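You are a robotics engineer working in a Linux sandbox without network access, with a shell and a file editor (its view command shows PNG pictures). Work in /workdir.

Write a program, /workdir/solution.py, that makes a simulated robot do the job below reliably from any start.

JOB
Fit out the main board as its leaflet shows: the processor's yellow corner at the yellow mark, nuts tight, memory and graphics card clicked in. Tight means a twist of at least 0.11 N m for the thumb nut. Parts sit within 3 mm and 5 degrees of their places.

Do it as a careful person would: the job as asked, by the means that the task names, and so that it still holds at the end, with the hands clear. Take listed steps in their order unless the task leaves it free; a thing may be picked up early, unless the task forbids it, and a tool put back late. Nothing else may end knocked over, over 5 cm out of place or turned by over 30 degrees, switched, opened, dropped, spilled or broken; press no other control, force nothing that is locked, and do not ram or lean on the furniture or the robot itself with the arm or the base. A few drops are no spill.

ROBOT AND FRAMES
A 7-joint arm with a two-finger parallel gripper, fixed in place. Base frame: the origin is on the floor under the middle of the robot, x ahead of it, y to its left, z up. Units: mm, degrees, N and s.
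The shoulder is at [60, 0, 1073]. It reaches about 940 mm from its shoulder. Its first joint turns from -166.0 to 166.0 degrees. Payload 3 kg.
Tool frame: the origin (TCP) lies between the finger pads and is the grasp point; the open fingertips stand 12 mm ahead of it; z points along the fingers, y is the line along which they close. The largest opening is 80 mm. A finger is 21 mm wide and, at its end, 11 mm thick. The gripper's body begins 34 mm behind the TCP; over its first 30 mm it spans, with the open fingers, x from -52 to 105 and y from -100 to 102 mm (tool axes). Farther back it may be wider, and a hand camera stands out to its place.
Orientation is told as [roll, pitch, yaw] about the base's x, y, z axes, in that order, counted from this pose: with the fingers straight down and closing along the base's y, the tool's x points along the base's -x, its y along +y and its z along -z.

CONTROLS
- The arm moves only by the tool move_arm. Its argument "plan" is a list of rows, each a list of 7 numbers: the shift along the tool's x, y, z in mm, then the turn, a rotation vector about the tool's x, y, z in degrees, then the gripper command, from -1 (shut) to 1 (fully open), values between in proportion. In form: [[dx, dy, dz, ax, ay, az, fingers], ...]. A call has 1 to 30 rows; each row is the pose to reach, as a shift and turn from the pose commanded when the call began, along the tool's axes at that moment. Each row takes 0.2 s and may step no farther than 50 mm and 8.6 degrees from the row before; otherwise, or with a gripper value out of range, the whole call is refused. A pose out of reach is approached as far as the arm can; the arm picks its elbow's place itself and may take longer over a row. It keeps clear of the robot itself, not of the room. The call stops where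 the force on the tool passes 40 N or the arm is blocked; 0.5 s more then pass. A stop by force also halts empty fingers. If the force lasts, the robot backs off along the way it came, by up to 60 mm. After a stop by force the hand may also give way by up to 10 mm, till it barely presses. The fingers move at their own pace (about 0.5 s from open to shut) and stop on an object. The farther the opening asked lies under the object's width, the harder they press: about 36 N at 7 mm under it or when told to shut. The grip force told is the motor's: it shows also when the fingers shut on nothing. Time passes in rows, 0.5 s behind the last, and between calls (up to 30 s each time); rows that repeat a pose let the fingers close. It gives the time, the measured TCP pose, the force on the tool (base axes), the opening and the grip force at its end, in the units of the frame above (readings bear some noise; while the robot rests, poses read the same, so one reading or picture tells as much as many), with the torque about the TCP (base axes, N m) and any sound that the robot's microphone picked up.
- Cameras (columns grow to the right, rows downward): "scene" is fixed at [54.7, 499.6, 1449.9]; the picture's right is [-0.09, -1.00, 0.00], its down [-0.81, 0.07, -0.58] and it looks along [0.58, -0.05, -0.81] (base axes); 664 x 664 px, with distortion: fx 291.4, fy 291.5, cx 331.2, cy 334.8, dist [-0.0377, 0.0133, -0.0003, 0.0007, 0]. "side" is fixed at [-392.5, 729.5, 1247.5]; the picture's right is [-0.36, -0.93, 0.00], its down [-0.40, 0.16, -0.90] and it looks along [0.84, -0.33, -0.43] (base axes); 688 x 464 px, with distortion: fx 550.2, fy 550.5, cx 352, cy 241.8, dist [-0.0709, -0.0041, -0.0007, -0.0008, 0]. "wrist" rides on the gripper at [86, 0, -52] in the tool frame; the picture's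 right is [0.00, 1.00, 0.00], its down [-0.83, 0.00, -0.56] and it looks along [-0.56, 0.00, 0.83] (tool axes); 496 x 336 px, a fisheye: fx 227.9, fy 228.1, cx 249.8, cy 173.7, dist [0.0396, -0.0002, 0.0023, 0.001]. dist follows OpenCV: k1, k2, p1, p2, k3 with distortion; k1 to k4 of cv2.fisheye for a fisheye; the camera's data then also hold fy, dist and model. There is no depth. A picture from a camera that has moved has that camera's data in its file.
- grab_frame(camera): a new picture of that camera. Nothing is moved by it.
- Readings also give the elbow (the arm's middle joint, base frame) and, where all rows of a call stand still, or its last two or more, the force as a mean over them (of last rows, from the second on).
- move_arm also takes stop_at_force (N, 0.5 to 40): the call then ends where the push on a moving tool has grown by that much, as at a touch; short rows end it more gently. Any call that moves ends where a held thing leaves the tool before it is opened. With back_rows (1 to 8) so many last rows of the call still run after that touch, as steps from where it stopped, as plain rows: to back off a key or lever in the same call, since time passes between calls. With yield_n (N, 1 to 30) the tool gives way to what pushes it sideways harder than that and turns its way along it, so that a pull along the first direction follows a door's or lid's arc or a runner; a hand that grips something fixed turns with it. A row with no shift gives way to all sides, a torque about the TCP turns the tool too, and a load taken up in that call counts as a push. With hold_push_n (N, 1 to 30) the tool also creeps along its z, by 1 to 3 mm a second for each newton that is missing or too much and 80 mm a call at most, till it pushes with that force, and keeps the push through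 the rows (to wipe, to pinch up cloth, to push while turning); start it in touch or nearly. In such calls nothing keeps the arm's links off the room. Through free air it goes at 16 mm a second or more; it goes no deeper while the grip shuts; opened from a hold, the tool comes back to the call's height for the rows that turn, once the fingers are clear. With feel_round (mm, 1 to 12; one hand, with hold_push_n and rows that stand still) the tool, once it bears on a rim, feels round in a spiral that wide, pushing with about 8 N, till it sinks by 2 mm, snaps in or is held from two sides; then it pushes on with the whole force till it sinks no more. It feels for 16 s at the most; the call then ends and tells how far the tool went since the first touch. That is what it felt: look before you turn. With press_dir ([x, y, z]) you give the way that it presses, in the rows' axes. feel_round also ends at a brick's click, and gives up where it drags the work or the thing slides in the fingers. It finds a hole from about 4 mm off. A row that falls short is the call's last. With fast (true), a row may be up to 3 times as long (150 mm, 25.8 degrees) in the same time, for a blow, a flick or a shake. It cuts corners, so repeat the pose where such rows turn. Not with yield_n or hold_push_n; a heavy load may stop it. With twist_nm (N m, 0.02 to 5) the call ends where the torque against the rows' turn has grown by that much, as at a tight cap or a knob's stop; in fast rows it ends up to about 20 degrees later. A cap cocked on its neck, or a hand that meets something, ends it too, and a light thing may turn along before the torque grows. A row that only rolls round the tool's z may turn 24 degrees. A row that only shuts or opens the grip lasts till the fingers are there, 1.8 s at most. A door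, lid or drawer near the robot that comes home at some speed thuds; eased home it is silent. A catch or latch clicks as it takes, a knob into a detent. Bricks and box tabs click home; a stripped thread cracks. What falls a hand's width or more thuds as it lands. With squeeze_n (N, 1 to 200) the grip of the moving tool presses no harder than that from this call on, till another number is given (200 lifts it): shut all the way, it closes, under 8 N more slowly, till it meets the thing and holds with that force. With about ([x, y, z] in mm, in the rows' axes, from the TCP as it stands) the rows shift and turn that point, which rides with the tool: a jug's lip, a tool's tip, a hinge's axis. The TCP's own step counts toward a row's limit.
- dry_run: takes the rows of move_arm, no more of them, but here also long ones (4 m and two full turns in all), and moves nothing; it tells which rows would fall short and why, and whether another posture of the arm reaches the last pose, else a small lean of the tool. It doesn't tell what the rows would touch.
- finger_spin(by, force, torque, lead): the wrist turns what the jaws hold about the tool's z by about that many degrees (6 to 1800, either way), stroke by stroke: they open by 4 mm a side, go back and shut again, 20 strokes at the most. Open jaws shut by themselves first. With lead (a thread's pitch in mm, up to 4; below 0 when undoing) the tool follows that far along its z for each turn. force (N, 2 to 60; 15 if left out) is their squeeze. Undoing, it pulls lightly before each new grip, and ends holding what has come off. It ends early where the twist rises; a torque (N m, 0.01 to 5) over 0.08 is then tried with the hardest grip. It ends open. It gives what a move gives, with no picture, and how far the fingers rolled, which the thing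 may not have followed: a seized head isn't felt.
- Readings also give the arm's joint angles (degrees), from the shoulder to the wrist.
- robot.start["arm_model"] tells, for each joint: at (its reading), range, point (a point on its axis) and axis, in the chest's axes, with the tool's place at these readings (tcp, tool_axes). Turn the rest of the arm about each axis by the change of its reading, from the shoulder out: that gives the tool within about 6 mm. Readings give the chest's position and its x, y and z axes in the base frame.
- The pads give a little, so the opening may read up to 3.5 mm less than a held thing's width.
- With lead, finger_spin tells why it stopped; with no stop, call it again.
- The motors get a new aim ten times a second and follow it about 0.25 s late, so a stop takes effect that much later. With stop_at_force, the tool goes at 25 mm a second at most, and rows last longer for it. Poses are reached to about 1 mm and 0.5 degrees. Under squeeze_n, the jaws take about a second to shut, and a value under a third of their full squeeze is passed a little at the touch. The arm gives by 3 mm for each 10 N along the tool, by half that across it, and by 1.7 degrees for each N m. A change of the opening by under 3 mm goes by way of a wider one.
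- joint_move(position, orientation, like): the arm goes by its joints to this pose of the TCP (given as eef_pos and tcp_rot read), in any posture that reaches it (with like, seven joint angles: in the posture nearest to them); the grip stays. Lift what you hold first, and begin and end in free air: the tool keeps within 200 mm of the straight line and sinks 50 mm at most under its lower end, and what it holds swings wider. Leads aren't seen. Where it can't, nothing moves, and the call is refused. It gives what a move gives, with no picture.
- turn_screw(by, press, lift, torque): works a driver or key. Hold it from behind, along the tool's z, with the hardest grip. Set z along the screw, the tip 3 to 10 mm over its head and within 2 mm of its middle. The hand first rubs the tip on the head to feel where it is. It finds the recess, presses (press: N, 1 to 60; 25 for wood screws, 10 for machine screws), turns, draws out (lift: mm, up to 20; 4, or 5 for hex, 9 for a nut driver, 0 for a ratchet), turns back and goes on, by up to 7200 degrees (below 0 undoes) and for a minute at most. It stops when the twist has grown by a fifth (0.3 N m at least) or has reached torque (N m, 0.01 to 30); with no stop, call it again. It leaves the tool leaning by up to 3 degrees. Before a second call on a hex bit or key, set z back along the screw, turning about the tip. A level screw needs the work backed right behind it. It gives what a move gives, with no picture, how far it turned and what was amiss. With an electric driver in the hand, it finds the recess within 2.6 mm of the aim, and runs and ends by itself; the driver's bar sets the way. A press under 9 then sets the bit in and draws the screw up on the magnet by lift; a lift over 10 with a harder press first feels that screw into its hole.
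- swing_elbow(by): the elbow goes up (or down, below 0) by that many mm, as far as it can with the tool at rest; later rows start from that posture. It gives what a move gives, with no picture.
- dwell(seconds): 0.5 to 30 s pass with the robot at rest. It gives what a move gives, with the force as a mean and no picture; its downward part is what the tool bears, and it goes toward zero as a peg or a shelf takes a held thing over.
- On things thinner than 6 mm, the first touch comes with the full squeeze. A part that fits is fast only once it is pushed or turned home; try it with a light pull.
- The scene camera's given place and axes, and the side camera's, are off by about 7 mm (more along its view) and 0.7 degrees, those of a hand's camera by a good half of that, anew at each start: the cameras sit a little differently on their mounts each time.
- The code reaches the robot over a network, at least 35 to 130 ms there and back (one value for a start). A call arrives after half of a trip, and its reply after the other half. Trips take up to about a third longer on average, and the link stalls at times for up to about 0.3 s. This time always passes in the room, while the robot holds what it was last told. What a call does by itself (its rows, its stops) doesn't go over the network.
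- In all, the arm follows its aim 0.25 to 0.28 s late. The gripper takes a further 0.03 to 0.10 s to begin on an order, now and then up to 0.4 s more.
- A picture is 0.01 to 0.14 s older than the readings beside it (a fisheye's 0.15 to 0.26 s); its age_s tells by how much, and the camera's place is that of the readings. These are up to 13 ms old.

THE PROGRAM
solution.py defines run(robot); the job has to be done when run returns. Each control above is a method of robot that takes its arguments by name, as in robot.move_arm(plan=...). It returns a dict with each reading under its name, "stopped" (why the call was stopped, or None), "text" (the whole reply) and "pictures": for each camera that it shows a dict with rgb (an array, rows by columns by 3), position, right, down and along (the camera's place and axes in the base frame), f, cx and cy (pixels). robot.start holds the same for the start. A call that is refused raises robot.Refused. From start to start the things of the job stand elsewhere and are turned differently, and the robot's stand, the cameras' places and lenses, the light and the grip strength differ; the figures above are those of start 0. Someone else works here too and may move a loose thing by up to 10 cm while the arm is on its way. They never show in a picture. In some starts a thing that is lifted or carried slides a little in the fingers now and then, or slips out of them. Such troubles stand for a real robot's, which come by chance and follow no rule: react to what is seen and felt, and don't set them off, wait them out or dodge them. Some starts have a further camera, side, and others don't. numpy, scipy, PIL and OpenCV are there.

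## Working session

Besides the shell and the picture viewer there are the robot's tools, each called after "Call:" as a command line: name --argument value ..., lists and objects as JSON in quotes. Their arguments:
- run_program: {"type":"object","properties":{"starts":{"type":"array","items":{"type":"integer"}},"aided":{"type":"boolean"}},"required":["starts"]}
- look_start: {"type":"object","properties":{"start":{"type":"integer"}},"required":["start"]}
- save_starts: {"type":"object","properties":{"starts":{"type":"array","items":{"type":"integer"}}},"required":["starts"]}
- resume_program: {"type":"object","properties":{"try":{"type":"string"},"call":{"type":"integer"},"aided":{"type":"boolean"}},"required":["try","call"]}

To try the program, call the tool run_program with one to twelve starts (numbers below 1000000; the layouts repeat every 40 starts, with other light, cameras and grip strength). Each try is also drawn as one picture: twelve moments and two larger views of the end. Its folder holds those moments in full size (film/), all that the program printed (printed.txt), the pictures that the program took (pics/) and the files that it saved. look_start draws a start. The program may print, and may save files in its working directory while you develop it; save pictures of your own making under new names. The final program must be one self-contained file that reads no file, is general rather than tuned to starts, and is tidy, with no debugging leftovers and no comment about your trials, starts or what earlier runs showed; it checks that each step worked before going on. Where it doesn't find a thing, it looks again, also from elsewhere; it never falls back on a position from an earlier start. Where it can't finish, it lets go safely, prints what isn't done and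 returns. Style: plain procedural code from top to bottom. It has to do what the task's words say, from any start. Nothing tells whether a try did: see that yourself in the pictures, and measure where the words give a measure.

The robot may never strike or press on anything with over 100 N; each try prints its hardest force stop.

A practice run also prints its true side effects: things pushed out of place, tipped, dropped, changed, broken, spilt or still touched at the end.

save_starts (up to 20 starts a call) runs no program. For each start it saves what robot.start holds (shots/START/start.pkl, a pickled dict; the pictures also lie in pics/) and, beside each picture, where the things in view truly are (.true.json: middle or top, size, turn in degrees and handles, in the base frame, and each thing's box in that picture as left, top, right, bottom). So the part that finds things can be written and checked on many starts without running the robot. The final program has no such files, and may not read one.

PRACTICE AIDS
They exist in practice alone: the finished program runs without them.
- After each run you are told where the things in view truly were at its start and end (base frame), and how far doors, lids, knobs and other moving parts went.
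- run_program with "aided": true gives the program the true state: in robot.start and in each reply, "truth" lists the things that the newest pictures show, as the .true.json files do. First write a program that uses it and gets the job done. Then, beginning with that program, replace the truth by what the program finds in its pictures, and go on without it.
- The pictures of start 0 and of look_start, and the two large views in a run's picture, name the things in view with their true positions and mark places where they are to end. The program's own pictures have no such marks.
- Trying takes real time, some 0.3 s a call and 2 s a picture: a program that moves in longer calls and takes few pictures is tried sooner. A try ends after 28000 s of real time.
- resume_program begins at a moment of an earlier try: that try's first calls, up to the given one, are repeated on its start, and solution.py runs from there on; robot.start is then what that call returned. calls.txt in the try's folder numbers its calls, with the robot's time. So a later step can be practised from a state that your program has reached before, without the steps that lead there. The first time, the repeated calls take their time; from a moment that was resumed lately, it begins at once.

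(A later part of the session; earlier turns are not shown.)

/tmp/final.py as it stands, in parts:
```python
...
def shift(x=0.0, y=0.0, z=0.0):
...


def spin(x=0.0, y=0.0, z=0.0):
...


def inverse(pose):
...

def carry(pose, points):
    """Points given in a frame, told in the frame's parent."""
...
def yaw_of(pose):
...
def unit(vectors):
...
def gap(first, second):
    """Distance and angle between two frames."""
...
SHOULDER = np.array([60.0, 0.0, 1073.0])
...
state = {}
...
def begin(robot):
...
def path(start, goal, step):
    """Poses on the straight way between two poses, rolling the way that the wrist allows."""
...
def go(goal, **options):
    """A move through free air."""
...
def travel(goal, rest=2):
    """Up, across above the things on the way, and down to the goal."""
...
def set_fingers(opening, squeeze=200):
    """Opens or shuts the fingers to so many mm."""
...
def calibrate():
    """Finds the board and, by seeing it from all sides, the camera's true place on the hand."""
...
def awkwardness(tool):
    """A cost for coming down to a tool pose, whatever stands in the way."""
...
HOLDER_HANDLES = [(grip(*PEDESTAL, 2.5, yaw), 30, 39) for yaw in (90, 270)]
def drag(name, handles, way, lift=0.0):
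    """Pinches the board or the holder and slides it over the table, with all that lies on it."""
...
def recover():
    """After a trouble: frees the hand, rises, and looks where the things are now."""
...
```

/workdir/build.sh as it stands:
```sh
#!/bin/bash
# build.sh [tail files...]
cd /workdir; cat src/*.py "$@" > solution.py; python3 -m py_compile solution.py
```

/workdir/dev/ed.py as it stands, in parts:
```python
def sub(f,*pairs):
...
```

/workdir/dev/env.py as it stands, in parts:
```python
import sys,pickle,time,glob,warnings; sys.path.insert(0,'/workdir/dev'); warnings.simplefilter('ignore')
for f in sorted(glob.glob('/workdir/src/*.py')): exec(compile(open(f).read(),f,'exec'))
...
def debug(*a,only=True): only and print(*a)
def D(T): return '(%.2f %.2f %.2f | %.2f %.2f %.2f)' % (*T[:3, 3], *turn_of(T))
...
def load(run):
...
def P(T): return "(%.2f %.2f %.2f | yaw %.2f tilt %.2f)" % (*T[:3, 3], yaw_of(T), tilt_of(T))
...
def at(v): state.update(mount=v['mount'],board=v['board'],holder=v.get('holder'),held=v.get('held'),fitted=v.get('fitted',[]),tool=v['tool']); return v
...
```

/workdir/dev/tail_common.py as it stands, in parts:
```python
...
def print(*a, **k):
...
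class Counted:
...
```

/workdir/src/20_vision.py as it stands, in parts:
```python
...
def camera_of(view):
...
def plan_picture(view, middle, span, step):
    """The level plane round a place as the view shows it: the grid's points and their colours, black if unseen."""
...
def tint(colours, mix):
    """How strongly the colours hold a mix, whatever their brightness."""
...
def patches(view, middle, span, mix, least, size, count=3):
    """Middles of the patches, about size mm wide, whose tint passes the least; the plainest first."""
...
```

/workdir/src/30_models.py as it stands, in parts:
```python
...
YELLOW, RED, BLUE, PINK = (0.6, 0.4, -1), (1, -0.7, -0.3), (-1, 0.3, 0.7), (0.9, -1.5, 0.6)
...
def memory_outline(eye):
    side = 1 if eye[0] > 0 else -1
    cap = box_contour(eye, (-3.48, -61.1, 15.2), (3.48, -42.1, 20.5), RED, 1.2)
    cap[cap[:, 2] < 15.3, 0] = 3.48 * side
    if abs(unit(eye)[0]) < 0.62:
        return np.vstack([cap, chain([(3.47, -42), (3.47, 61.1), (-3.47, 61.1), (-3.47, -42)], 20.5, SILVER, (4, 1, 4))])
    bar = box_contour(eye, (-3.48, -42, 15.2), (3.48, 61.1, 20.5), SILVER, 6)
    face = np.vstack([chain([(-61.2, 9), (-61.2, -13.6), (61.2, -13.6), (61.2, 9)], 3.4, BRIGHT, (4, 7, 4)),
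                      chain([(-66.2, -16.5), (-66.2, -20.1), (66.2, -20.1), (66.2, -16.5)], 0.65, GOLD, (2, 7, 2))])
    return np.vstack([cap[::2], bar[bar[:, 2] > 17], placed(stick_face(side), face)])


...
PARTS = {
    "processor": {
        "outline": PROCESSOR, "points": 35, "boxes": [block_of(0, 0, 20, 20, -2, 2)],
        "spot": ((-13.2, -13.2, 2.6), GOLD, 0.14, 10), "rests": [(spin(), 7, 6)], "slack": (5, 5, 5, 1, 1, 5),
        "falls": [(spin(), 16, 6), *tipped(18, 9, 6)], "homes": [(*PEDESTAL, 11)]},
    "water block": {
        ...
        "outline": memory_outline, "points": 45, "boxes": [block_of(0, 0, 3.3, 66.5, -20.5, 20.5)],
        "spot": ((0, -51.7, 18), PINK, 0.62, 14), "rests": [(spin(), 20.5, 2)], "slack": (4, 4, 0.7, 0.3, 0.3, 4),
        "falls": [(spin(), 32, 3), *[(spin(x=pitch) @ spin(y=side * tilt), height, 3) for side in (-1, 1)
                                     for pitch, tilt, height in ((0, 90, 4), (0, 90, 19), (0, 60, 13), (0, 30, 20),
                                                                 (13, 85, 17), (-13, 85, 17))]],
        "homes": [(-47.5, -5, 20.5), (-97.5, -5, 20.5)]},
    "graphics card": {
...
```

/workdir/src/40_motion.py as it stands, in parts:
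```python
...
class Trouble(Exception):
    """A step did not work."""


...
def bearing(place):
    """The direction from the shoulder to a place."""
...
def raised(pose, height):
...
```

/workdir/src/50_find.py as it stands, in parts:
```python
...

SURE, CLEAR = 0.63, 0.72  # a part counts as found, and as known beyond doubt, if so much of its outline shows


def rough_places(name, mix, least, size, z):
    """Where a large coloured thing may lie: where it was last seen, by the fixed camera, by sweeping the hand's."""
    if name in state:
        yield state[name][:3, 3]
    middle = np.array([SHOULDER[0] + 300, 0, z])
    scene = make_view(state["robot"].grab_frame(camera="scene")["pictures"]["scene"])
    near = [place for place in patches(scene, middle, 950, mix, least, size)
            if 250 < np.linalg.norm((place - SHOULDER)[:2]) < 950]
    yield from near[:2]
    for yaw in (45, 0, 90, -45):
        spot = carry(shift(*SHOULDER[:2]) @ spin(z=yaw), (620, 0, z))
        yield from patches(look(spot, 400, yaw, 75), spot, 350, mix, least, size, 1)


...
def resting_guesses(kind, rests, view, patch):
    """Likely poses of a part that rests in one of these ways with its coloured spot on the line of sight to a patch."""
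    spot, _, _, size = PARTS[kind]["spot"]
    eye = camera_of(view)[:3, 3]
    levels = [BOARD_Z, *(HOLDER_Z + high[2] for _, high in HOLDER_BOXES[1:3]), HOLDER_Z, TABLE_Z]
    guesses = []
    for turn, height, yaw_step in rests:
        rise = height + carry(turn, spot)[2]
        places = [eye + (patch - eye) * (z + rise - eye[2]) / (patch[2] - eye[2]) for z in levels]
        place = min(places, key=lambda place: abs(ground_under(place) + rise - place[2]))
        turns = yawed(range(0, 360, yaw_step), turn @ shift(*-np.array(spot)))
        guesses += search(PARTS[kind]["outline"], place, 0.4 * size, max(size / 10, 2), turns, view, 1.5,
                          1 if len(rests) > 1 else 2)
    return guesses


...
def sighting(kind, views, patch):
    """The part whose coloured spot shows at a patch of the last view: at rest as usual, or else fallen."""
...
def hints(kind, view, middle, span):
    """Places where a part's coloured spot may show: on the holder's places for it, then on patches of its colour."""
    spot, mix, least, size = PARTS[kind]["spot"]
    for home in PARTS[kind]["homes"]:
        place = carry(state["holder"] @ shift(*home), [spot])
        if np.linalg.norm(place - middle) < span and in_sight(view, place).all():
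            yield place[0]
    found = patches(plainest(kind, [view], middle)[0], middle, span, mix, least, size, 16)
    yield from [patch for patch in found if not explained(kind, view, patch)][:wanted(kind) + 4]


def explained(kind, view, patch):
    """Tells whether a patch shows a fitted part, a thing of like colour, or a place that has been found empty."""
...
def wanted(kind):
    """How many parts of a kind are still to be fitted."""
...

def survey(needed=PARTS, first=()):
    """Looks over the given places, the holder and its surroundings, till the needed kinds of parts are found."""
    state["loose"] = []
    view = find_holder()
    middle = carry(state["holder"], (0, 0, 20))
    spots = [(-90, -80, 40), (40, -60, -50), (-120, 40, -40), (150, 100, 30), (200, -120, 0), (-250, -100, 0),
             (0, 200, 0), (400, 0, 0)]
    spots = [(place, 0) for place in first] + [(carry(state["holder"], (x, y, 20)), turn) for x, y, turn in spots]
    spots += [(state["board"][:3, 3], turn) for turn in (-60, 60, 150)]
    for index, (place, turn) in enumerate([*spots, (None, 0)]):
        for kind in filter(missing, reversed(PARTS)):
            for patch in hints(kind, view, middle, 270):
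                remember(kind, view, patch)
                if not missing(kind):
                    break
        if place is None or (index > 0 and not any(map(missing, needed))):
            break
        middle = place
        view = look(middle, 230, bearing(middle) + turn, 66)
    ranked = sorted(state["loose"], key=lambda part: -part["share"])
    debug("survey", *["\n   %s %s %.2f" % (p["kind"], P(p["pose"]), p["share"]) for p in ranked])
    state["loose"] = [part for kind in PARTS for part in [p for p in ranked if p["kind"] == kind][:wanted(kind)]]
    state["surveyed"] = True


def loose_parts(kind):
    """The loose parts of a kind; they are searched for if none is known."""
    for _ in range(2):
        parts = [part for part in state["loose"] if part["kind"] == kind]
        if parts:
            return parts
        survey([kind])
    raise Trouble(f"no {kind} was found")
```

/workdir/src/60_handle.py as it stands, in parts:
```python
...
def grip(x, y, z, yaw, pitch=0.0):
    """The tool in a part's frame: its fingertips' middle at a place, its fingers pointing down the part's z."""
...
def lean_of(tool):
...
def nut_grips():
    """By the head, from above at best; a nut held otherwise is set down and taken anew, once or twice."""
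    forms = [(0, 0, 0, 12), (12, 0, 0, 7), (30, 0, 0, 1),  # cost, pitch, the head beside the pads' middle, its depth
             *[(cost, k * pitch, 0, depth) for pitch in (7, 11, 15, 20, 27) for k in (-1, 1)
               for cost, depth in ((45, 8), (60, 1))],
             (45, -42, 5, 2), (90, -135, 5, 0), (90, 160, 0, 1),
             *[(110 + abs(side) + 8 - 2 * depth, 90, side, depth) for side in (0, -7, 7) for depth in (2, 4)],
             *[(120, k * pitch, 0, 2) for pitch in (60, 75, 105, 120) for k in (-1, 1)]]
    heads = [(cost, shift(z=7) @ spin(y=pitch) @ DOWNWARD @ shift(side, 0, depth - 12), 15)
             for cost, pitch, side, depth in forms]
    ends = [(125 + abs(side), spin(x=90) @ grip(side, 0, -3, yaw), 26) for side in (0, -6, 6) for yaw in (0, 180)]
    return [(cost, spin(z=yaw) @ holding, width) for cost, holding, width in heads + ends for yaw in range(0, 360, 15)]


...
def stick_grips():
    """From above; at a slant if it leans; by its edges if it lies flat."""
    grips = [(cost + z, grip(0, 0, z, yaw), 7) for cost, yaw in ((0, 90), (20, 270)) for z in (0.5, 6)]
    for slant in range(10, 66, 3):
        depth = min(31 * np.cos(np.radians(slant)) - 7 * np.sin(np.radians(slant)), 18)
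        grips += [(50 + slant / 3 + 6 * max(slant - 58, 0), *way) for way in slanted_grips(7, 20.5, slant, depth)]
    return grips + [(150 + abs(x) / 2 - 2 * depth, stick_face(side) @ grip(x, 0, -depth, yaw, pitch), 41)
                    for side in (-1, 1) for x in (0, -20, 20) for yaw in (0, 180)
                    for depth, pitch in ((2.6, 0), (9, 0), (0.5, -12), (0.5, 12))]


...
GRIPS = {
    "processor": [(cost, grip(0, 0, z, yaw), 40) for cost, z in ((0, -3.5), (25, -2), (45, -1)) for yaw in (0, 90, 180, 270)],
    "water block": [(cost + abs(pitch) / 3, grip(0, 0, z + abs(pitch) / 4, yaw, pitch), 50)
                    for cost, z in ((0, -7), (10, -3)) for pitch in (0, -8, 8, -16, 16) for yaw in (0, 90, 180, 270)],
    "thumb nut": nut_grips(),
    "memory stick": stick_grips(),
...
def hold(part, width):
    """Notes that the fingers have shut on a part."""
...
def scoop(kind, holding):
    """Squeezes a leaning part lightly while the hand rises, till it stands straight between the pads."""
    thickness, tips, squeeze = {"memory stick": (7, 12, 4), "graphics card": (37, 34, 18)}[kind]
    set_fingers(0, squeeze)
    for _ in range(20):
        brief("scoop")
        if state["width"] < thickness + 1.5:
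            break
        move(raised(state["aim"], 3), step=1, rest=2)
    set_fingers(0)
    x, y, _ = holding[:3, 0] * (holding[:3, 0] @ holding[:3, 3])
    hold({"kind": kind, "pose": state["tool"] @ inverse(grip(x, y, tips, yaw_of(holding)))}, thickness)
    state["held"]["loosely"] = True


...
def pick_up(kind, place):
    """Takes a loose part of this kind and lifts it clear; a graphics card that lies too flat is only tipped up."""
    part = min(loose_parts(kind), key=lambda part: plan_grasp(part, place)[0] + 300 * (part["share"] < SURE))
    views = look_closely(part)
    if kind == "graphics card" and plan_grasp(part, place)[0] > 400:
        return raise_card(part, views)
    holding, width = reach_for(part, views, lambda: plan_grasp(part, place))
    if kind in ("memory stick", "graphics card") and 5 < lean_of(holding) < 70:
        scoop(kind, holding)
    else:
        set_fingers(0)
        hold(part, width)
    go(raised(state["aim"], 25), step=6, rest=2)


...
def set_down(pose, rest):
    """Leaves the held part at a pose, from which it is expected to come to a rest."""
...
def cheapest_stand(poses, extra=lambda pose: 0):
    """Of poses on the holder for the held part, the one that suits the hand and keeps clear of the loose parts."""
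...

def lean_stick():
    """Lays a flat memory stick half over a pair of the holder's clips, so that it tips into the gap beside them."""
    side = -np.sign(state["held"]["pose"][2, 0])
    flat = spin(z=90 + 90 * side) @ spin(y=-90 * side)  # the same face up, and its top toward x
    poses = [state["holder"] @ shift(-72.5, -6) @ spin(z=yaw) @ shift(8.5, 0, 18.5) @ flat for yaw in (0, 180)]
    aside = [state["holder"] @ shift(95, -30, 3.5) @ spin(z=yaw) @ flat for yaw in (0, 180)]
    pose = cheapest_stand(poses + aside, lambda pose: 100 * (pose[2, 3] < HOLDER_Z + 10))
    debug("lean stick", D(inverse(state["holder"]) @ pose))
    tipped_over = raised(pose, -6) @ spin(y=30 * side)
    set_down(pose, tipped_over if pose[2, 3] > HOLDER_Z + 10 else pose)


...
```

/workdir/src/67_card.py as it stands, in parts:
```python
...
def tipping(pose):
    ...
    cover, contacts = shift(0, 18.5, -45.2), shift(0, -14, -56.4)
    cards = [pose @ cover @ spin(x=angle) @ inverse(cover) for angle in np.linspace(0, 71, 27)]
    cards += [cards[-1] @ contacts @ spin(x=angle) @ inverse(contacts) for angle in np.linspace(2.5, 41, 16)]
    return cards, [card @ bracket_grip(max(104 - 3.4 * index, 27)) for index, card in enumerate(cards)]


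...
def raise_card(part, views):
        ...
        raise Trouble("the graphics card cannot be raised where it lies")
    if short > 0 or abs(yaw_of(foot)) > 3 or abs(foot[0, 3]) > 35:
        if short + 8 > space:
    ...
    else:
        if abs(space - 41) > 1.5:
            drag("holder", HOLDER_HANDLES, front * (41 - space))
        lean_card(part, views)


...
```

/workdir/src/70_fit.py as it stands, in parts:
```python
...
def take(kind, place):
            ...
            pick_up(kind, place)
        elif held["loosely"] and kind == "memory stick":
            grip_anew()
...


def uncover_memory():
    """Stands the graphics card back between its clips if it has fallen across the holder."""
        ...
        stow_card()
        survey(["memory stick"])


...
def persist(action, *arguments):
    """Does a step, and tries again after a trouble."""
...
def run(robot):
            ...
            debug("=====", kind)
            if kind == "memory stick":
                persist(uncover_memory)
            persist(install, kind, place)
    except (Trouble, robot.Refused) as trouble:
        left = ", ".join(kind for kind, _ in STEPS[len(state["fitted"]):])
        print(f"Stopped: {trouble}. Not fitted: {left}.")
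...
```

View /tmp/m.png

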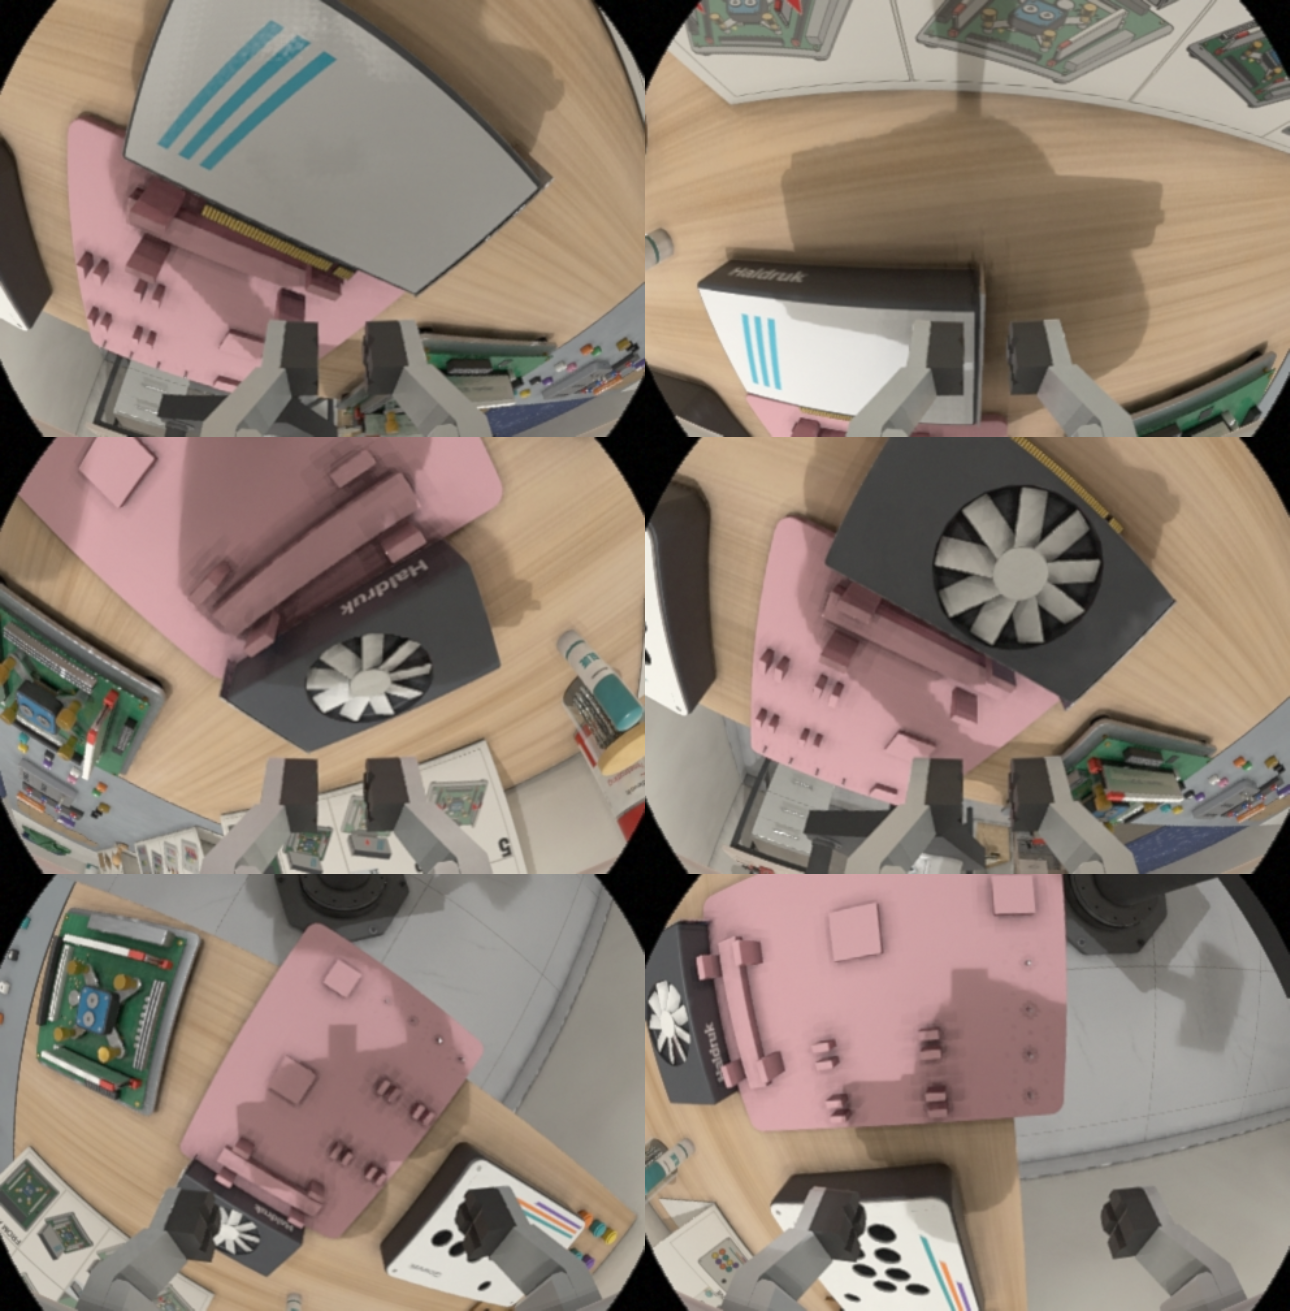

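```bash
cd /workdir; ls runs | grep "^02[3-7]"; for r in runs/02[3-7]_start{38,78,118}*; do [ -f $r/log.txt ] && { echo $r; grep "pinched\|tipped\|raise card\|see graphics\|TROUBLE\|scoop\|stow" $r/log.txt | cut -c1-170; }; done
```

```text
023_start1
024_start38
025_start1
025_start33
025_start38
026_start1
026_start38
027_start1
027_start38
runs/025_start38
see graphics card (484.32 761.73 758.61 | yaw 137.86 tilt 90.30) [0.57, 0.55] fallen
runs/026_start38
see graphics card (411.67 829.05 776.04 | yaw 141.36 tilt 77.42) [np.float64(0.13), 0.22] fallen
TROUBLE the graphics card is no longer where it was seen
see graphics card (484.70 761.49 758.99 | yaw 176.63 tilt 90.05) [0.74, 0.23] fallen
see graphics card (445.84 735.55 758.70 | yaw -165.49 tilt 90.09) [np.float64(-0.06), 0.7] fallen
see graphics card (420.70 718.78 758.42 | yaw 165.68 tilt 90.39) [np.float64(0.23), 0.65] fallen
see graphics card (402.67 707.01 759.23 | yaw 135.44 tilt 91.56) [0.61, 0.62] fallen
see graphics card (403.04 707.39 758.79 | yaw -175.94 tilt 90.21) [0.63, 0.62] fallen
pinched t 567.0 F [0.1, -0.02, 0.1] M [0.0, 0.1, 0.01] w 1.3 12.9 |  
see graphics card (331.98 628.69 804.28 | yaw -51.80 tilt 29.43) [np.float64(-0.0), 0.17] fallen
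TROUBLE the graphics card is no longer where it was seen
see graphics card (404.25 327.73 826.42 | yaw 142.47 tilt 33.26) [0.2, 0.14] fallen
TROUBLE the graphics card is no longer where it was seen
runs/027_start38
see graphics card (484.58 761.66 759.07 | yaw 173.68 tilt 90.11) [0.73, 0.08] fallen
raise card (21.74 180.97 -8.33 | -0.12 -0.13 -8.33) 76.36091872430512
see graphics card (427.29 720.26 758.95 | yaw 131.87 tilt 90.44) [np.float64(0.1), 0.62] fallen
raise card (15.01 175.93 -8.19 | -0.44 -0.01 -0.26) 13.96000272281244
see graphics card (412.02 708.54 758.72 | yaw 131.25 tilt 90.79) [np.float64(0.1), 0.67] fallen
raise card (13.04 163.97 -8.14 | -0.79 -0.01 0.67) -4.679770311567136
see graphics card (411.32 708.40 759.09 | yaw -52.35 tilt 89.65) [0.63, 0.61] fallen
pinched (13.01 166.37 -8.88 | 22.35 0.11 0.68) t 428.4 F [-0.21, -0.04, 0.23] M [-0.07, 0.07, 0.01] w 1.2 16.2 |  
tipped t 442.2 F [-0.34, 0.17, -0.05] M [0.01, -0.01, 0.01] w 1.5 4.8 |  
see graphics card (345.14 650.72 798.41 | yaw -49.23 tilt 22.78) [0.9, 0.88] fallen
see graphics card (345.13 650.35 798.65 | yaw -49.27 tilt 22.75) [0.77, 0.75] fallen
```

```bash
cd /workdir
cat dev/ed.py; cat > /tmp/e.py <<'E'
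import sys; sys.path.insert(0,'/workdir/dev')
from ed import sub
sub('30_models.py',
('''    if abs(unit(eye)[0]) < 0.62:
''','''    if abs(unit(eye)[0]) < 0.62 and eye[2] > 0:
'''),
('''        "falls": [(spin(), 32, 3), *[(spin(x=pitch) @ spin(y=side * tilt), height, 3) for side in (-1, 1)
                                     for pitch, tilt, height in ((0, 90, 4), (0, 90, 19), (0, 60, 13), (0, 30, 20),
                                                                 (13, 85, 17), (-13, 85, 17))]],
''','''        "falls": [(spin(), 32, 3), (spin(y=180), 20.5, 3),
                  *[(spin(x=pitch) @ spin(y=side * tilt), height, 3) for side in (-1, 1)
                    for pitch, tilt, height in ((0, 90, 4), (0, 90, 19), (0, 60, 13), (0, 30, 20), (0, 130, 16),
                                                (13, 85, 17), (-13, 85, 17))]],
'''))
E
python3 /tmp/e.py; cat > /tmp/a.py <<'E'
exec(open('/workdir/dev/env.py').read())
L,V=load('030_start4')
kind='memory stick'
for n in range(66,79):
    v=at(V[n]); state['loose']=[]; state['empty']=[]
    cam=camera_of(v); mid=cam[:3,3]+cam[:3,2]*(769-cam[2,3])/cam[2,2]
    t=time.time(); hs=list(hints(kind,v,mid,270))
    out=[]
    for h in hs:
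        s=sighting(kind,[v],h); out.append('%s %s %.2f'%(h.round(),P(s['pose']),s['share']))
    print(n,round(time.time()-t,1),*out,sep='\n   ')
E
python3 /tmp/a.py
```

```text
def sub(f,*pairs):
    f='/workdir/src/'+f; s=open(f).read()
    for a,b in pairs:
        assert s.count(a)==1,(f,a,s.count(a)); s=s.replace(a,b)
    open(f,'w').write(s)
def between(f,a,b,new):
    f='/workdir/src/'+f; s=open(f).read(); i=s.index(a); j=s.index(b,i) if b else len(s); open(f,'w').write(s[:i]+new+s[j:])
66
   8.9
   [316. 614. 787.] (303.09 684.69 772.22 | yaw -2.76 tilt 159.93) 0.56
   [283. 651. 787.] (286.27 715.86 764.90 | yaw -3.61 tilt 127.76) 0.31
67
   10.7
   [316. 615. 787.] (314.64 673.14 769.53 | yaw -2.68 tilt 0.01) 0.25
   [282. 652. 787.] (286.07 715.94 766.25 | yaw -2.97 tilt 124.74) 0.31
68
   12.5
   [316. 615. 787.] (265.64 646.78 767.80 | yaw 48.48 tilt 29.35) 0.15
   [282. 652. 787.] (247.34 618.36 769.52 | yaw 131.81 tilt 0.00) 0.27
69
   12.5
   [316. 615. 787.] (274.25 649.27 769.47 | yaw 44.24 tilt 0.00) 0.13
   [282. 652. 787.] (244.95 618.65 769.53 | yaw 131.92 tilt 0.00) 0.29
70
   10.9
   [316. 615. 787.] (314.55 660.17 766.71 | yaw -2.90 tilt 25.36) 0.30
   [282. 652. 787.] (238.77 627.83 767.40 | yaw 131.44 tilt 90.32) 0.24
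71
   5.1
   [316. 615. 787.] (312.74 672.36 769.59 | yaw -2.90 tilt 0.00) 0.41
72
   5.3
   [316. 615. 787.] (306.81 664.56 769.51 | yaw -1.44 tilt 0.01) 0.29
73
   12.1
   [316. 615. 787.] (341.19 668.69 763.27 | yaw 13.89 tilt 86.21) 0.25
   [282. 652. 787.] (289.11 699.99 769.47 | yaw -4.84 tilt 0.00) 0.33
74
   13.2
   [316. 615. 787.] (303.92 682.50 771.91 | yaw -4.31 tilt 163.26) 0.60
   [282. 652. 787.] (261.49 703.78 767.37 | yaw 2.79 tilt 85.14) 0.36
   [317. 633. 769.] (303.56 685.84 770.98 | yaw -2.44 tilt 162.72) 0.71
75
   0.7
76
   0.7
77
   0.7
78
   0.7
```

```bash
cd /workdir; cat > /tmp/a.py <<'E'
exec(open('/workdir/dev/env.py').read())
L,V=load('030_start4')
kind='memory stick'
v=at(V[74]); state['loose']=[]; state['empty']=[]
s=sighting(kind,[v],np.array([317,633,769.])); T=s['pose']; cap=carry(T,(0,-51.7,18)); print(cap)
ims=[]
for n in range(66,79):
    v=at(V[n]); 
    cam=camera_of(v); mid=cam[:3,3]+cam[:3,2]*(769-cam[2,3])/cam[2,2]
    pts,col=plan_picture(v,cap,14,0.7); t=tint(col,PINK)
    line='%d max %.2f area>.62 %.0f  >.5 %.0f med %.2f'%(n,t.max(),(t>.62).sum()*.49,(t>.5).sum()*.49,np.median(t))
    for size,least in ((14,.62),(8,.62),(6,.62),(8,.52)):
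        ps=patches(v,mid,270,PINK,least,size,16); eye=cam[:3,3]
        ps=[p for p in ps if not explained(kind,v,p)]
        d=[np.linalg.norm(np.cross(cap-eye,unit(p-eye))) for p in ps]
        line+=' | %d %s'%(len(ps),[i for i,x in enumerate(d) if x<9])
    print(line)
E
python3 /tmp/a.py
```

```text
[306.73 633.74 754.45]
66 max 0.59 area>.62 0  >.5 19 med 0.26 | 0 [] | 0 [] | 0 [] | 1 [0]
67 max 0.62 area>.62 0  >.5 13 med 0.26 | 0 [] | 0 [] | 0 [] | 1 [0]
68 max 0.54 area>.62 0  >.5 5 med 0.27 | 0 [] | 0 [] | 0 [] | 0 []
69 max 0.46 area>.62 0  >.5 0 med 0.27 | 0 [] | 0 [] | 0 [] | 0 []
70 max 0.42 area>.62 0  >.5 0 med 0.25 | 0 [] | 0 [] | 0 [] | 0 []
71 max 0.71 area>.62 8  >.5 21 med 0.25 | 0 [] | 2 [1] | 2 [1] | 2 [1]
72 max 0.47 area>.62 0  >.5 0 med 0.26 | 1 [] | 0 [] | 0 [] | 2 []
73 max 0.53 area>.62 0  >.5 6 med 0.28 | 0 [] | 0 [] | 0 [] | 2 []
74 max 0.90 area>.62 29  >.5 43 med 0.26 | 1 [0] | 1 [0] | 1 [0] | 3 [0]
75 max 0.00 area>.62 0  >.5 0 med 0.00 | 1 [] | 0 [] | 0 [] | 1 []
76 max 0.00 area>.62 0  >.5 0 med 0.00 | 0 [] | 0 [] | 0 [] | 0 []
77 max 0.00 area>.62 0  >.5 0 med 0.00 | 0 [] | 1 [] | 0 [] | 0 []
78 max 0.00 area>.62 0  >.5 0 med 0.00 | 0 [] | 0 [] | 1 [] | 2 []
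```

```bash
cd /workdir; grep -l "see memory.*fallen" runs/*/log.txt | while read f; do d=$(dirname $f); echo $d $(ls $d/pics 2>/dev/null | wc -l) $(grep -c "see memory.*fallen" $f) $(grep -c "lean stick" $f); done; cat dev/t_flat.py; cat dev/t_card.py; df -h /workdir | tail -1
```

```text
runs/021_start3 0 30 0
runs/021_start35 0 9 2
runs/021_start5 0 26 0
runs/021_start7 0 10 0
runs/027_start1 116 2 0
runs/028_start14 176 5 1
runs/030_start4 766 1 0

STEPS = STEPS[6:]
_survey = survey
def survey(needed=("memory stick", "graphics card"), first=()): _survey(needed, first)
def trial(robot):
    robot = Counted(robot); begin(robot); home = state["tool"]
    debug("cwd", os.getcwd())
    calibrate(); survey()
    persist(take, *STEPS[0])
    k = int(abs(robot.start["eef_pos"][0] * 10)) % 3
    spot = [state["holder"] @ shift(10, -50, 23), state["holder"] @ shift(60, -40, 23) @ spin(z=50), state["board"] @ shift(-20, -10, 50) @ spin(z=20)][k]
    spot = min([spot, spot @ spin(z=180)], key=lambda s: awkwardness(s @ inverse(state["held"]["pose"])))
    debug("DROP", k)
    travel(spot @ spin(y=12) @ inverse(state["held"]["pose"]))
    set_fingers(80)
    go(raised(state["aim"], 60), step=10, rest=3)
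    state["opening"] = 0; set_fingers(0)
    recover()
    for kind, place in STEPS:
        debug("=====", kind)
        persist(install, kind, place)
    persist(return_holder)
    travel(home)

STEPS = STEPS[:2] + STEPS[6:]
_survey = survey
def survey(needed=("processor", "water block", "graphics card"), first=()): _survey(needed, first)
def persist(action, *arguments):
    for attempt in range(4):
        try:
            if attempt: recover()
            return action(*arguments)
        except Trouble as trouble:
            debug("TROUBLE", trouble); brief(); last = trouble; state["robot"].grab_frame(camera="scene")
    raise last
_begin = begin
def begin(robot):
    _begin(robot)
    if abs(robot.start["eef_pos"][0] - 363) < 3: STEPS[:] = [STEPS[0], STEPS[-1]]
_follow = follow
def follow(poses, **options):
    if len(poses) == 43:
        for k in range(0, 43, 9):
            ok = _follow(poses[k:k + 9] + poses[k:k + 9][-1:], **options); brief("tip %d" % k); snap(); state["robot"].grab_frame(camera="side")
            if not ok: break
        return ok
    return _follow(poses, **options)
/dev/vda        252G  2.9G   79G   4% /
```

```bash
cd /workdir; cat > /tmp/e.py <<'E'
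import sys; sys.path.insert(0,'/workdir/dev')
from ed import sub
sub('30_models.py',
('''"spot": ((0, -51.7, 18), PINK, 0.62, 14)''','''"spot": ((0, -51.7, 18), PINK, 0.54, 9)'''))
sub('40_motion.py',
('''    """A step did not work."""
''','''    """A step did not work, and may be tried again."""


class Impasse(Exception):
    """The job cannot go on."""
'''))
sub('50_find.py',
('''place, 0.4 * size, max(size / 10, 2), turns''','''place, max(0.4 * size, 4), max(size / 10, 2), turns'''),
('''def survey(needed=PARTS, first=()):''','''def survey(needed=PARTS, first=(), aside=0):'''),
('''bearing(middle) + turn, 66)''','''bearing(middle) + turn + aside, 66)'''),
('''    """The loose parts of a kind; they are searched for if none is known."""
    for _ in range(2):
        parts = [part for part in state["loose"] if part["kind"] == kind]
        if parts:
            return parts
        survey([kind])
    raise Trouble(f"no {kind} was found")
''','''    """The loose parts of a kind; if none is known, they are searched for from several sides."""
    for aside in (0, 80, -80, None):
        parts = [part for part in state["loose"] if part["kind"] == kind]
        if parts:
            return parts
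        if aside is not None:
            survey([kind], aside=aside)
    raise Impasse(f"no {kind} was found")
'''))
sub('60_handle.py',
('''ends = [(125 + abs(side)''','''ends = [(170 + abs(side)'''),
('''    """From above; at a slant if it leans; by its edges if it lies flat."""
''','''    """From above, either way up; at a slant if it leans; by its edges if it lies flat."""
'''),
('''    return grips + [(150 + abs(x) / 2''','''    grips += [(cost + 60, spin(y=180) @ holding, width) for cost, holding, width in grips]
    return grips + [(150 + abs(x) / 2'''),
('''    x, y, _ = holding[:3, 0] * (holding[:3, 0] @ holding[:3, 3])
    hold({"kind": kind, "pose": state["tool"] @ inverse(grip(x, y, tips, yaw_of(holding)))}, thickness)
''','''    flip = spin(y=180 * (lean_of(holding) > 90))
    holding = flip @ holding
    x, y, _ = holding[:3, 0] * (holding[:3, 0] @ holding[:3, 3])
    hold({"kind": kind, "pose": state["tool"] @ inverse(flip @ grip(x, y, tips, yaw_of(holding)))}, thickness)
'''),
('''and 5 < lean_of(holding) < 70:''','''and 20 < abs(lean_of(holding) - 90) < 85:'''),
('''def lean_stick():''','''def topple_stick():
    """Sets a memory stick that is held upside down on the holder at a slant, so that it falls flat."""
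    upended = shift(z=20.5) @ spin(y=180)
    feet = [state["holder"] @ shift(x, -40) @ spin(z=yaw) @ shift(20.5) for x in (0, 96) for yaw in (0, 180)]
    slanted = [spin(y=-20) @ upended @ spin(z=turn) for turn in (0, 180)]
    pose = cheapest_stand([foot @ part for foot in feet for part in slanted])
    foot = min(feet, key=lambda foot: gap(foot, pose)[0])
    debug("topple", D(inverse(state["holder"]) @ pose))
    set_down(pose, raised(foot @ spin(y=-70) @ inverse(foot) @ pose, 3.5))


def lean_stick():'''))
sub('67_card.py',
('''np.linspace(2.5, 41, 16)''','''np.linspace(2.5, 38.5, 16)'''),
('''        if abs(space - 41) > 1.5:
            drag("holder", HOLDER_HANDLES, front * (41 - space))''','''        if abs(space - 38) > 1:
            drag("holder", HOLDER_HANDLES, front * (38 - space))'''),
('''abs(yaw_of(foot)) > 3 or''','''abs(yaw_of(foot)) > 2.5 or'''))
sub('70_fit.py',
('''        elif held["loosely"] and kind == "memory stick":''','''        elif kind == "memory stick" and lean_of(held["pose"]) > 135:
            topple_stick()
        elif held["loosely"] and kind == "memory stick":'''),
('''def uncover_memory():''','''def clear_holder():'''),
('''        survey(["memory stick"])
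''','''        survey()
'''),
('''            if kind == "memory stick":
                persist(uncover_memory)''','''            if kind in ("thumb nut", "memory stick"):
                persist(clear_holder)'''),
('''    except (Trouble, robot.Refused) as trouble:
        left''','''    except (Trouble, Impasse, robot.Refused) as trouble:
        left'''),
('''    except (Trouble, robot.Refused) as trouble:
        print(f"Not tidied''','''    except (Trouble, Impasse, robot.Refused) as trouble:
        print(f"Not tidied'''))
E
python3 /tmp/e.py; cat > /tmp/a.py <<'E'
exec(open('/workdir/dev/env.py').read())
for c,h,w in GRIPS['memory stick'][::9]:
    print(round(c), round(lean_of(h)), round(lean_of(inverse(h))), round(w))
for run,kind,rng in (('030_start4','memory stick',range(66,79)),):
  L,V=load(run)
  for n in rng:
    v=at(V[n]); state['loose']=[]; state['empty']=[]
    cam=camera_of(v); mid=cam[:3,3]+cam[:3,2]*(769-cam[2,3])/cam[2,2]
    t=time.time(); hs=list(hints(kind,v,mid,270))
    out=[]
    for h in hs:
        s=sighting(kind,[v],h); out.append('%s %s %.2f'%(h.round(),P(s['pose']),s['share']))
    print(n,round(time.time()-t,1),*out,sep='\n   ')
E
python3 /tmp/a.py; grep -n "see memory\|lean stick\|TROUBLE\|#" runs/028_start14/log.txt | sed -n '/lean stick/,$p' | head -20;  grep -n -B12 "lean stick" runs/028_start14/log.txt | cut -c1-150
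```

```text
0 0 0 7
54 13 13 11
56 19 19 14
58 25 25 16
61 34 34 21
63 40 40 24
65 46 46 27
67 52 52 29
88 61 61 31
66 180 180 7
114 167 167 11
116 161 161 14
119 152 152 17
121 146 146 21
123 140 140 24
125 134 134 27
128 125 125 29
148 119 119 31
149 90 90 41
159 90 90 41
155 90 90 41
132 90 90 41
159 90 90 41
159 90 90 41
66
   11.2
   [316. 614. 787.] (314.20 664.69 769.50 | yaw -2.67 tilt 0.00) 0.24
   [283. 651. 787.] (286.10 715.69 764.86 | yaw -3.55 tilt 127.23) 0.32
   [311. 629. 769.] (302.77 685.55 770.31 | yaw -2.88 tilt 159.75) 0.57
67
   12.2
   [316. 615. 787.] (314.64 673.20 769.53 | yaw -2.64 tilt 0.01) 0.25
   [282. 652. 787.] (286.06 715.89 766.33 | yaw -2.97 tilt 124.58) 0.32
   [313. 634. 769.] (301.68 688.60 762.27 | yaw -2.57 tilt 158.83) 0.50
68
   7.6
   [316. 615. 787.] (358.59 644.34 769.48 | yaw -55.16 tilt 0.01) 0.15
   [282. 652. 787.] (247.29 618.31 769.53 | yaw 131.80 tilt 0.00) 0.27
69
   8.4
   [316. 615. 787.] (271.33 647.36 769.43 | yaw 51.46 tilt 0.01) 0.13
   [282. 652. 787.] (248.34 621.70 769.51 | yaw 131.96 tilt 0.00) 0.30
70
   7.4
   [316. 615. 787.] (314.56 660.17 766.45 | yaw -2.65 tilt 24.77) 0.30
   [282. 652. 787.] (238.75 627.82 767.43 | yaw 131.46 tilt 90.32) 0.24
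71
   14.9
   [316. 615. 787.] (312.73 672.30 769.59 | yaw -2.90 tilt 0.00) 0.41
   [714. 786. 769.] (687.83 781.50 757.19 | yaw 147.45 tilt 81.14) 0.79
   [327. 628. 769.] (303.22 685.44 770.41 | yaw -2.51 tilt 165.54) 0.59
72
   11.4
   [316. 615. 787.] (293.81 677.08 760.61 | yaw -1.07 tilt 80.21) 0.32
   [697. 184. 769.] (782.50 192.75 755.85 | yaw -51.03 tilt 132.18) 0.17
73
   9.6
   [316. 615. 787.] (336.96 665.62 759.38 | yaw 0.91 tilt 62.32) 0.20
   [282. 652. 787.] (289.04 699.56 769.48 | yaw -4.81 tilt 0.00) 0.33
74
   22.3
   [316. 615. 787.] (304.14 681.80 772.38 | yaw -4.55 tilt 163.42) 0.58
   [282. 652. 787.] (261.43 703.53 767.28 | yaw 2.66 tilt 85.02) 0.37
   [317. 633. 769.] (303.42 685.95 770.73 | yaw -2.51 tilt 162.64) 0.71
   [621. 878. 769.] (590.58 813.38 760.53 | yaw 157.43 tilt 0.01) 0.39
   [633. 822. 769.] (671.38 858.62 756.69 | yaw -27.19 tilt 90.03) 0.57
75
   5.7
   [718. 181. 769.] (761.08 214.49 754.80 | yaw -55.20 tilt 92.92) 0.11
76
   0.8
77
   0.9
78
   10.9
   [731. 194. 769.] (750.15 239.39 756.78 | yaw -35.17 tilt 88.80) 0.12
   [741. 194. 769.] (718.46 245.99 754.87 | yaw 44.70 tilt 82.47) 0.10
243:lean stick (-81.00 -6.00 18.50 | -0.00 -90.00 -0.00)
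245:  #67 t=1176
246:  #68 t=1180
247:see memory stick (306.56 658.57 758.25 | yaw -45.70 tilt 42.69) [np.float64(0.23), np.float64(0.52)] fallen
249:  #69 t=1192
250:see memory stick (308.57 656.67 761.78 | yaw -45.70 tilt 55.94) [np.float64(0.55), 0.58] fallen
252:  #70 t=1202
253:see memory stick (308.32 656.84 761.16 | yaw -45.66 tilt 53.99) [np.float64(0.59), 0.59] fallen
264:  #71 t=1250
267:  #72 t=1255
270:  #73 t=1261
279:  #74 t=1274
283:  #75 t=1278
287:  #76 t=1309
290:  #77 t=1315
293:  #78 t=1332
297:  #79 t=1339
301:  #80 t=1341
310:  #81 t=1354
313:  #82 t=1358
231-holder (365.18 607.04 748.99 | yaw -45.68 tilt 0.00) 0.58
232-  #63 t=1120
233-survey 
234-   graphics card (459.19 678.42 804.96 | yaw -45.81 tilt 0.63) 0.90 
235-   memory stick (321.11 633.69 767.58 | yaw -56.71 tilt 90.16) 0.83
236-  #64 t=1122
237-  #65 t=1126
238-see memory stick (319.92 633.03 768.16 | yaw -57.38 tilt 89.81) [0.72, 0.7] fallen
239-grasp memory stick 134 (3.00 0.00 0.00 | 69.28 -69.28 -69.28) w 41 53 tool (319.93 633.03 771.16 | yaw 32.62 tilt 0.20)
240-  #66 t=1138
241-see memory stick (319.87 633.01 768.15 | yaw -57.47 tilt 89.68) [0.66, 0.64] fallen
242-shut t 1160.2 F [-0.03, -0.04, -0.1] M [0.01, 0.01, 0.02] w 40.2 37.0 |  
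243:lean stick (-81.00 -6.00 18.50 | -0.00 -90.00 -0.00)
```

```bash
cd /workdir; grep -h cwd runs/021_start*/log.txt | head -3; cat > /tmp/e.py <<'E'
import sys; sys.path.insert(0,'/workdir/dev')
from ed import sub
sub('50_find.py',
('''    yield from [patch for patch in found if not explained(kind, view, patch)][:wanted(kind) + 4]''',
'''    found = [patch for patch in found if np.linalg.norm((patch - SHOULDER)[:2]) < FARTHEST]
    yield from [patch for patch in found if not explained(kind, view, patch)][:wanted(kind) + 4]'''),
('''if 250 < np.linalg.norm((place - SHOULDER)[:2]) < 950]''','''if 250 < np.linalg.norm((place - SHOULDER)[:2]) < FARTHEST]'''),
('''outline shows
''','''outline shows
FARTHEST = 950.0  # things are looked for up to so far from the shoulder
'''))
E
python3 /tmp/e.py; python3 - <<'E'
import pickle
for s in (1,38,3,7,4,14,20):
    d=pickle.load(open(f'/workdir/shots/{s}/start.pkl','rb')); print(s,d['eef_pos'])
E
```

```text
cwd /workdir/runs/021_start3
cwd /workdir/runs/021_start35
cwd /workdir/runs/021_start42
1 [217.4, 369.8, 1088.9]
38 [363.1, 425.9, 1014.4]
3 [347.6, 414.5, 1070.8]
7 [169.7, 439.7, 1095.3]
4 [282.0, 404.2, 1053.9]
14 [434.3, 216.2, 1049.3]
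20 [162.3, 363.3, 1005.1]
```

```bash
cd /workdir; cat > dev/t_invert.py <<'E'

START = int(os.getcwd().split("start")[-1])
if START in (43, 47, 60):
    STEPS = STEPS[6:8]
    _survey = survey
    def survey(needed=("memory stick", "graphics card"), first=(), aside=0): _survey(needed, first, aside)
    _wanted = wanted
    def wanted(kind): return 1 if kind == "graphics card" else _wanted(kind)
    _lean, _topple = lean_stick, topple_stick
    def lean_stick():
        global lean_stick
        lean_stick = _lean
        side = -np.sign(state["held"]["pose"][2, 0])
        flat = spin(z=180) @ spin(z=90 + 90 * side) @ spin(y=-90 * side)
        poses = [state["holder"] @ shift(-72.5, -6) @ spin(z=yaw) @ shift(5, 0, 18.5) @ flat for yaw in (0, 180)]
        pose = cheapest_stand(poses)
        debug("WRONG WAY", D(inverse(state["holder"]) @ pose))
        set_down(pose, raised(pose, -6) @ spin(y=-30 * side))
    def topple_stick():
        global topple_stick
        topple_stick = _topple
        if START == 43: return _topple()
        pose = cheapest_stand([state["holder"] @ shift(5, -40, 20.5) @ spin(z=yaw) @ spin(y=180) for yaw in (0, 180)])
        debug("STAND INVERTED")
        set_down(pose, pose); set_fingers(80); survey(["memory stick"])
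    def trial(robot):
        robot = Counted(robot); begin(robot); home = state["tool"]
        calibrate(); survey()
        persist(install, *STEPS[0])
        persist(take, *STEPS[1])
        spot = state["holder"] @ shift(10, -50, 23)
        spot = min([spot, spot @ spin(z=180)], key=lambda s: awkwardness(s @ inverse(state["held"]["pose"])))
        travel(spot @ spin(y=12) @ inverse(state["held"]["pose"]))
        set_fingers(80)
        go(raised(state["aim"], 60), step=10, rest=3)
        state["opening"] = 0; set_fingers(0)
        recover()
        debug("===== again")
        persist(install, *STEPS[1])
        travel(home)
E
./build.sh dev/tail_common.py dev/t_invert.py; python3 -c "import ast;ast.parse(open('solution.py').read())"; python3 dev/strip.py /tmp/final.py
```

```text
unused top: []
lines 1854 longest 129 over 120: 22
```

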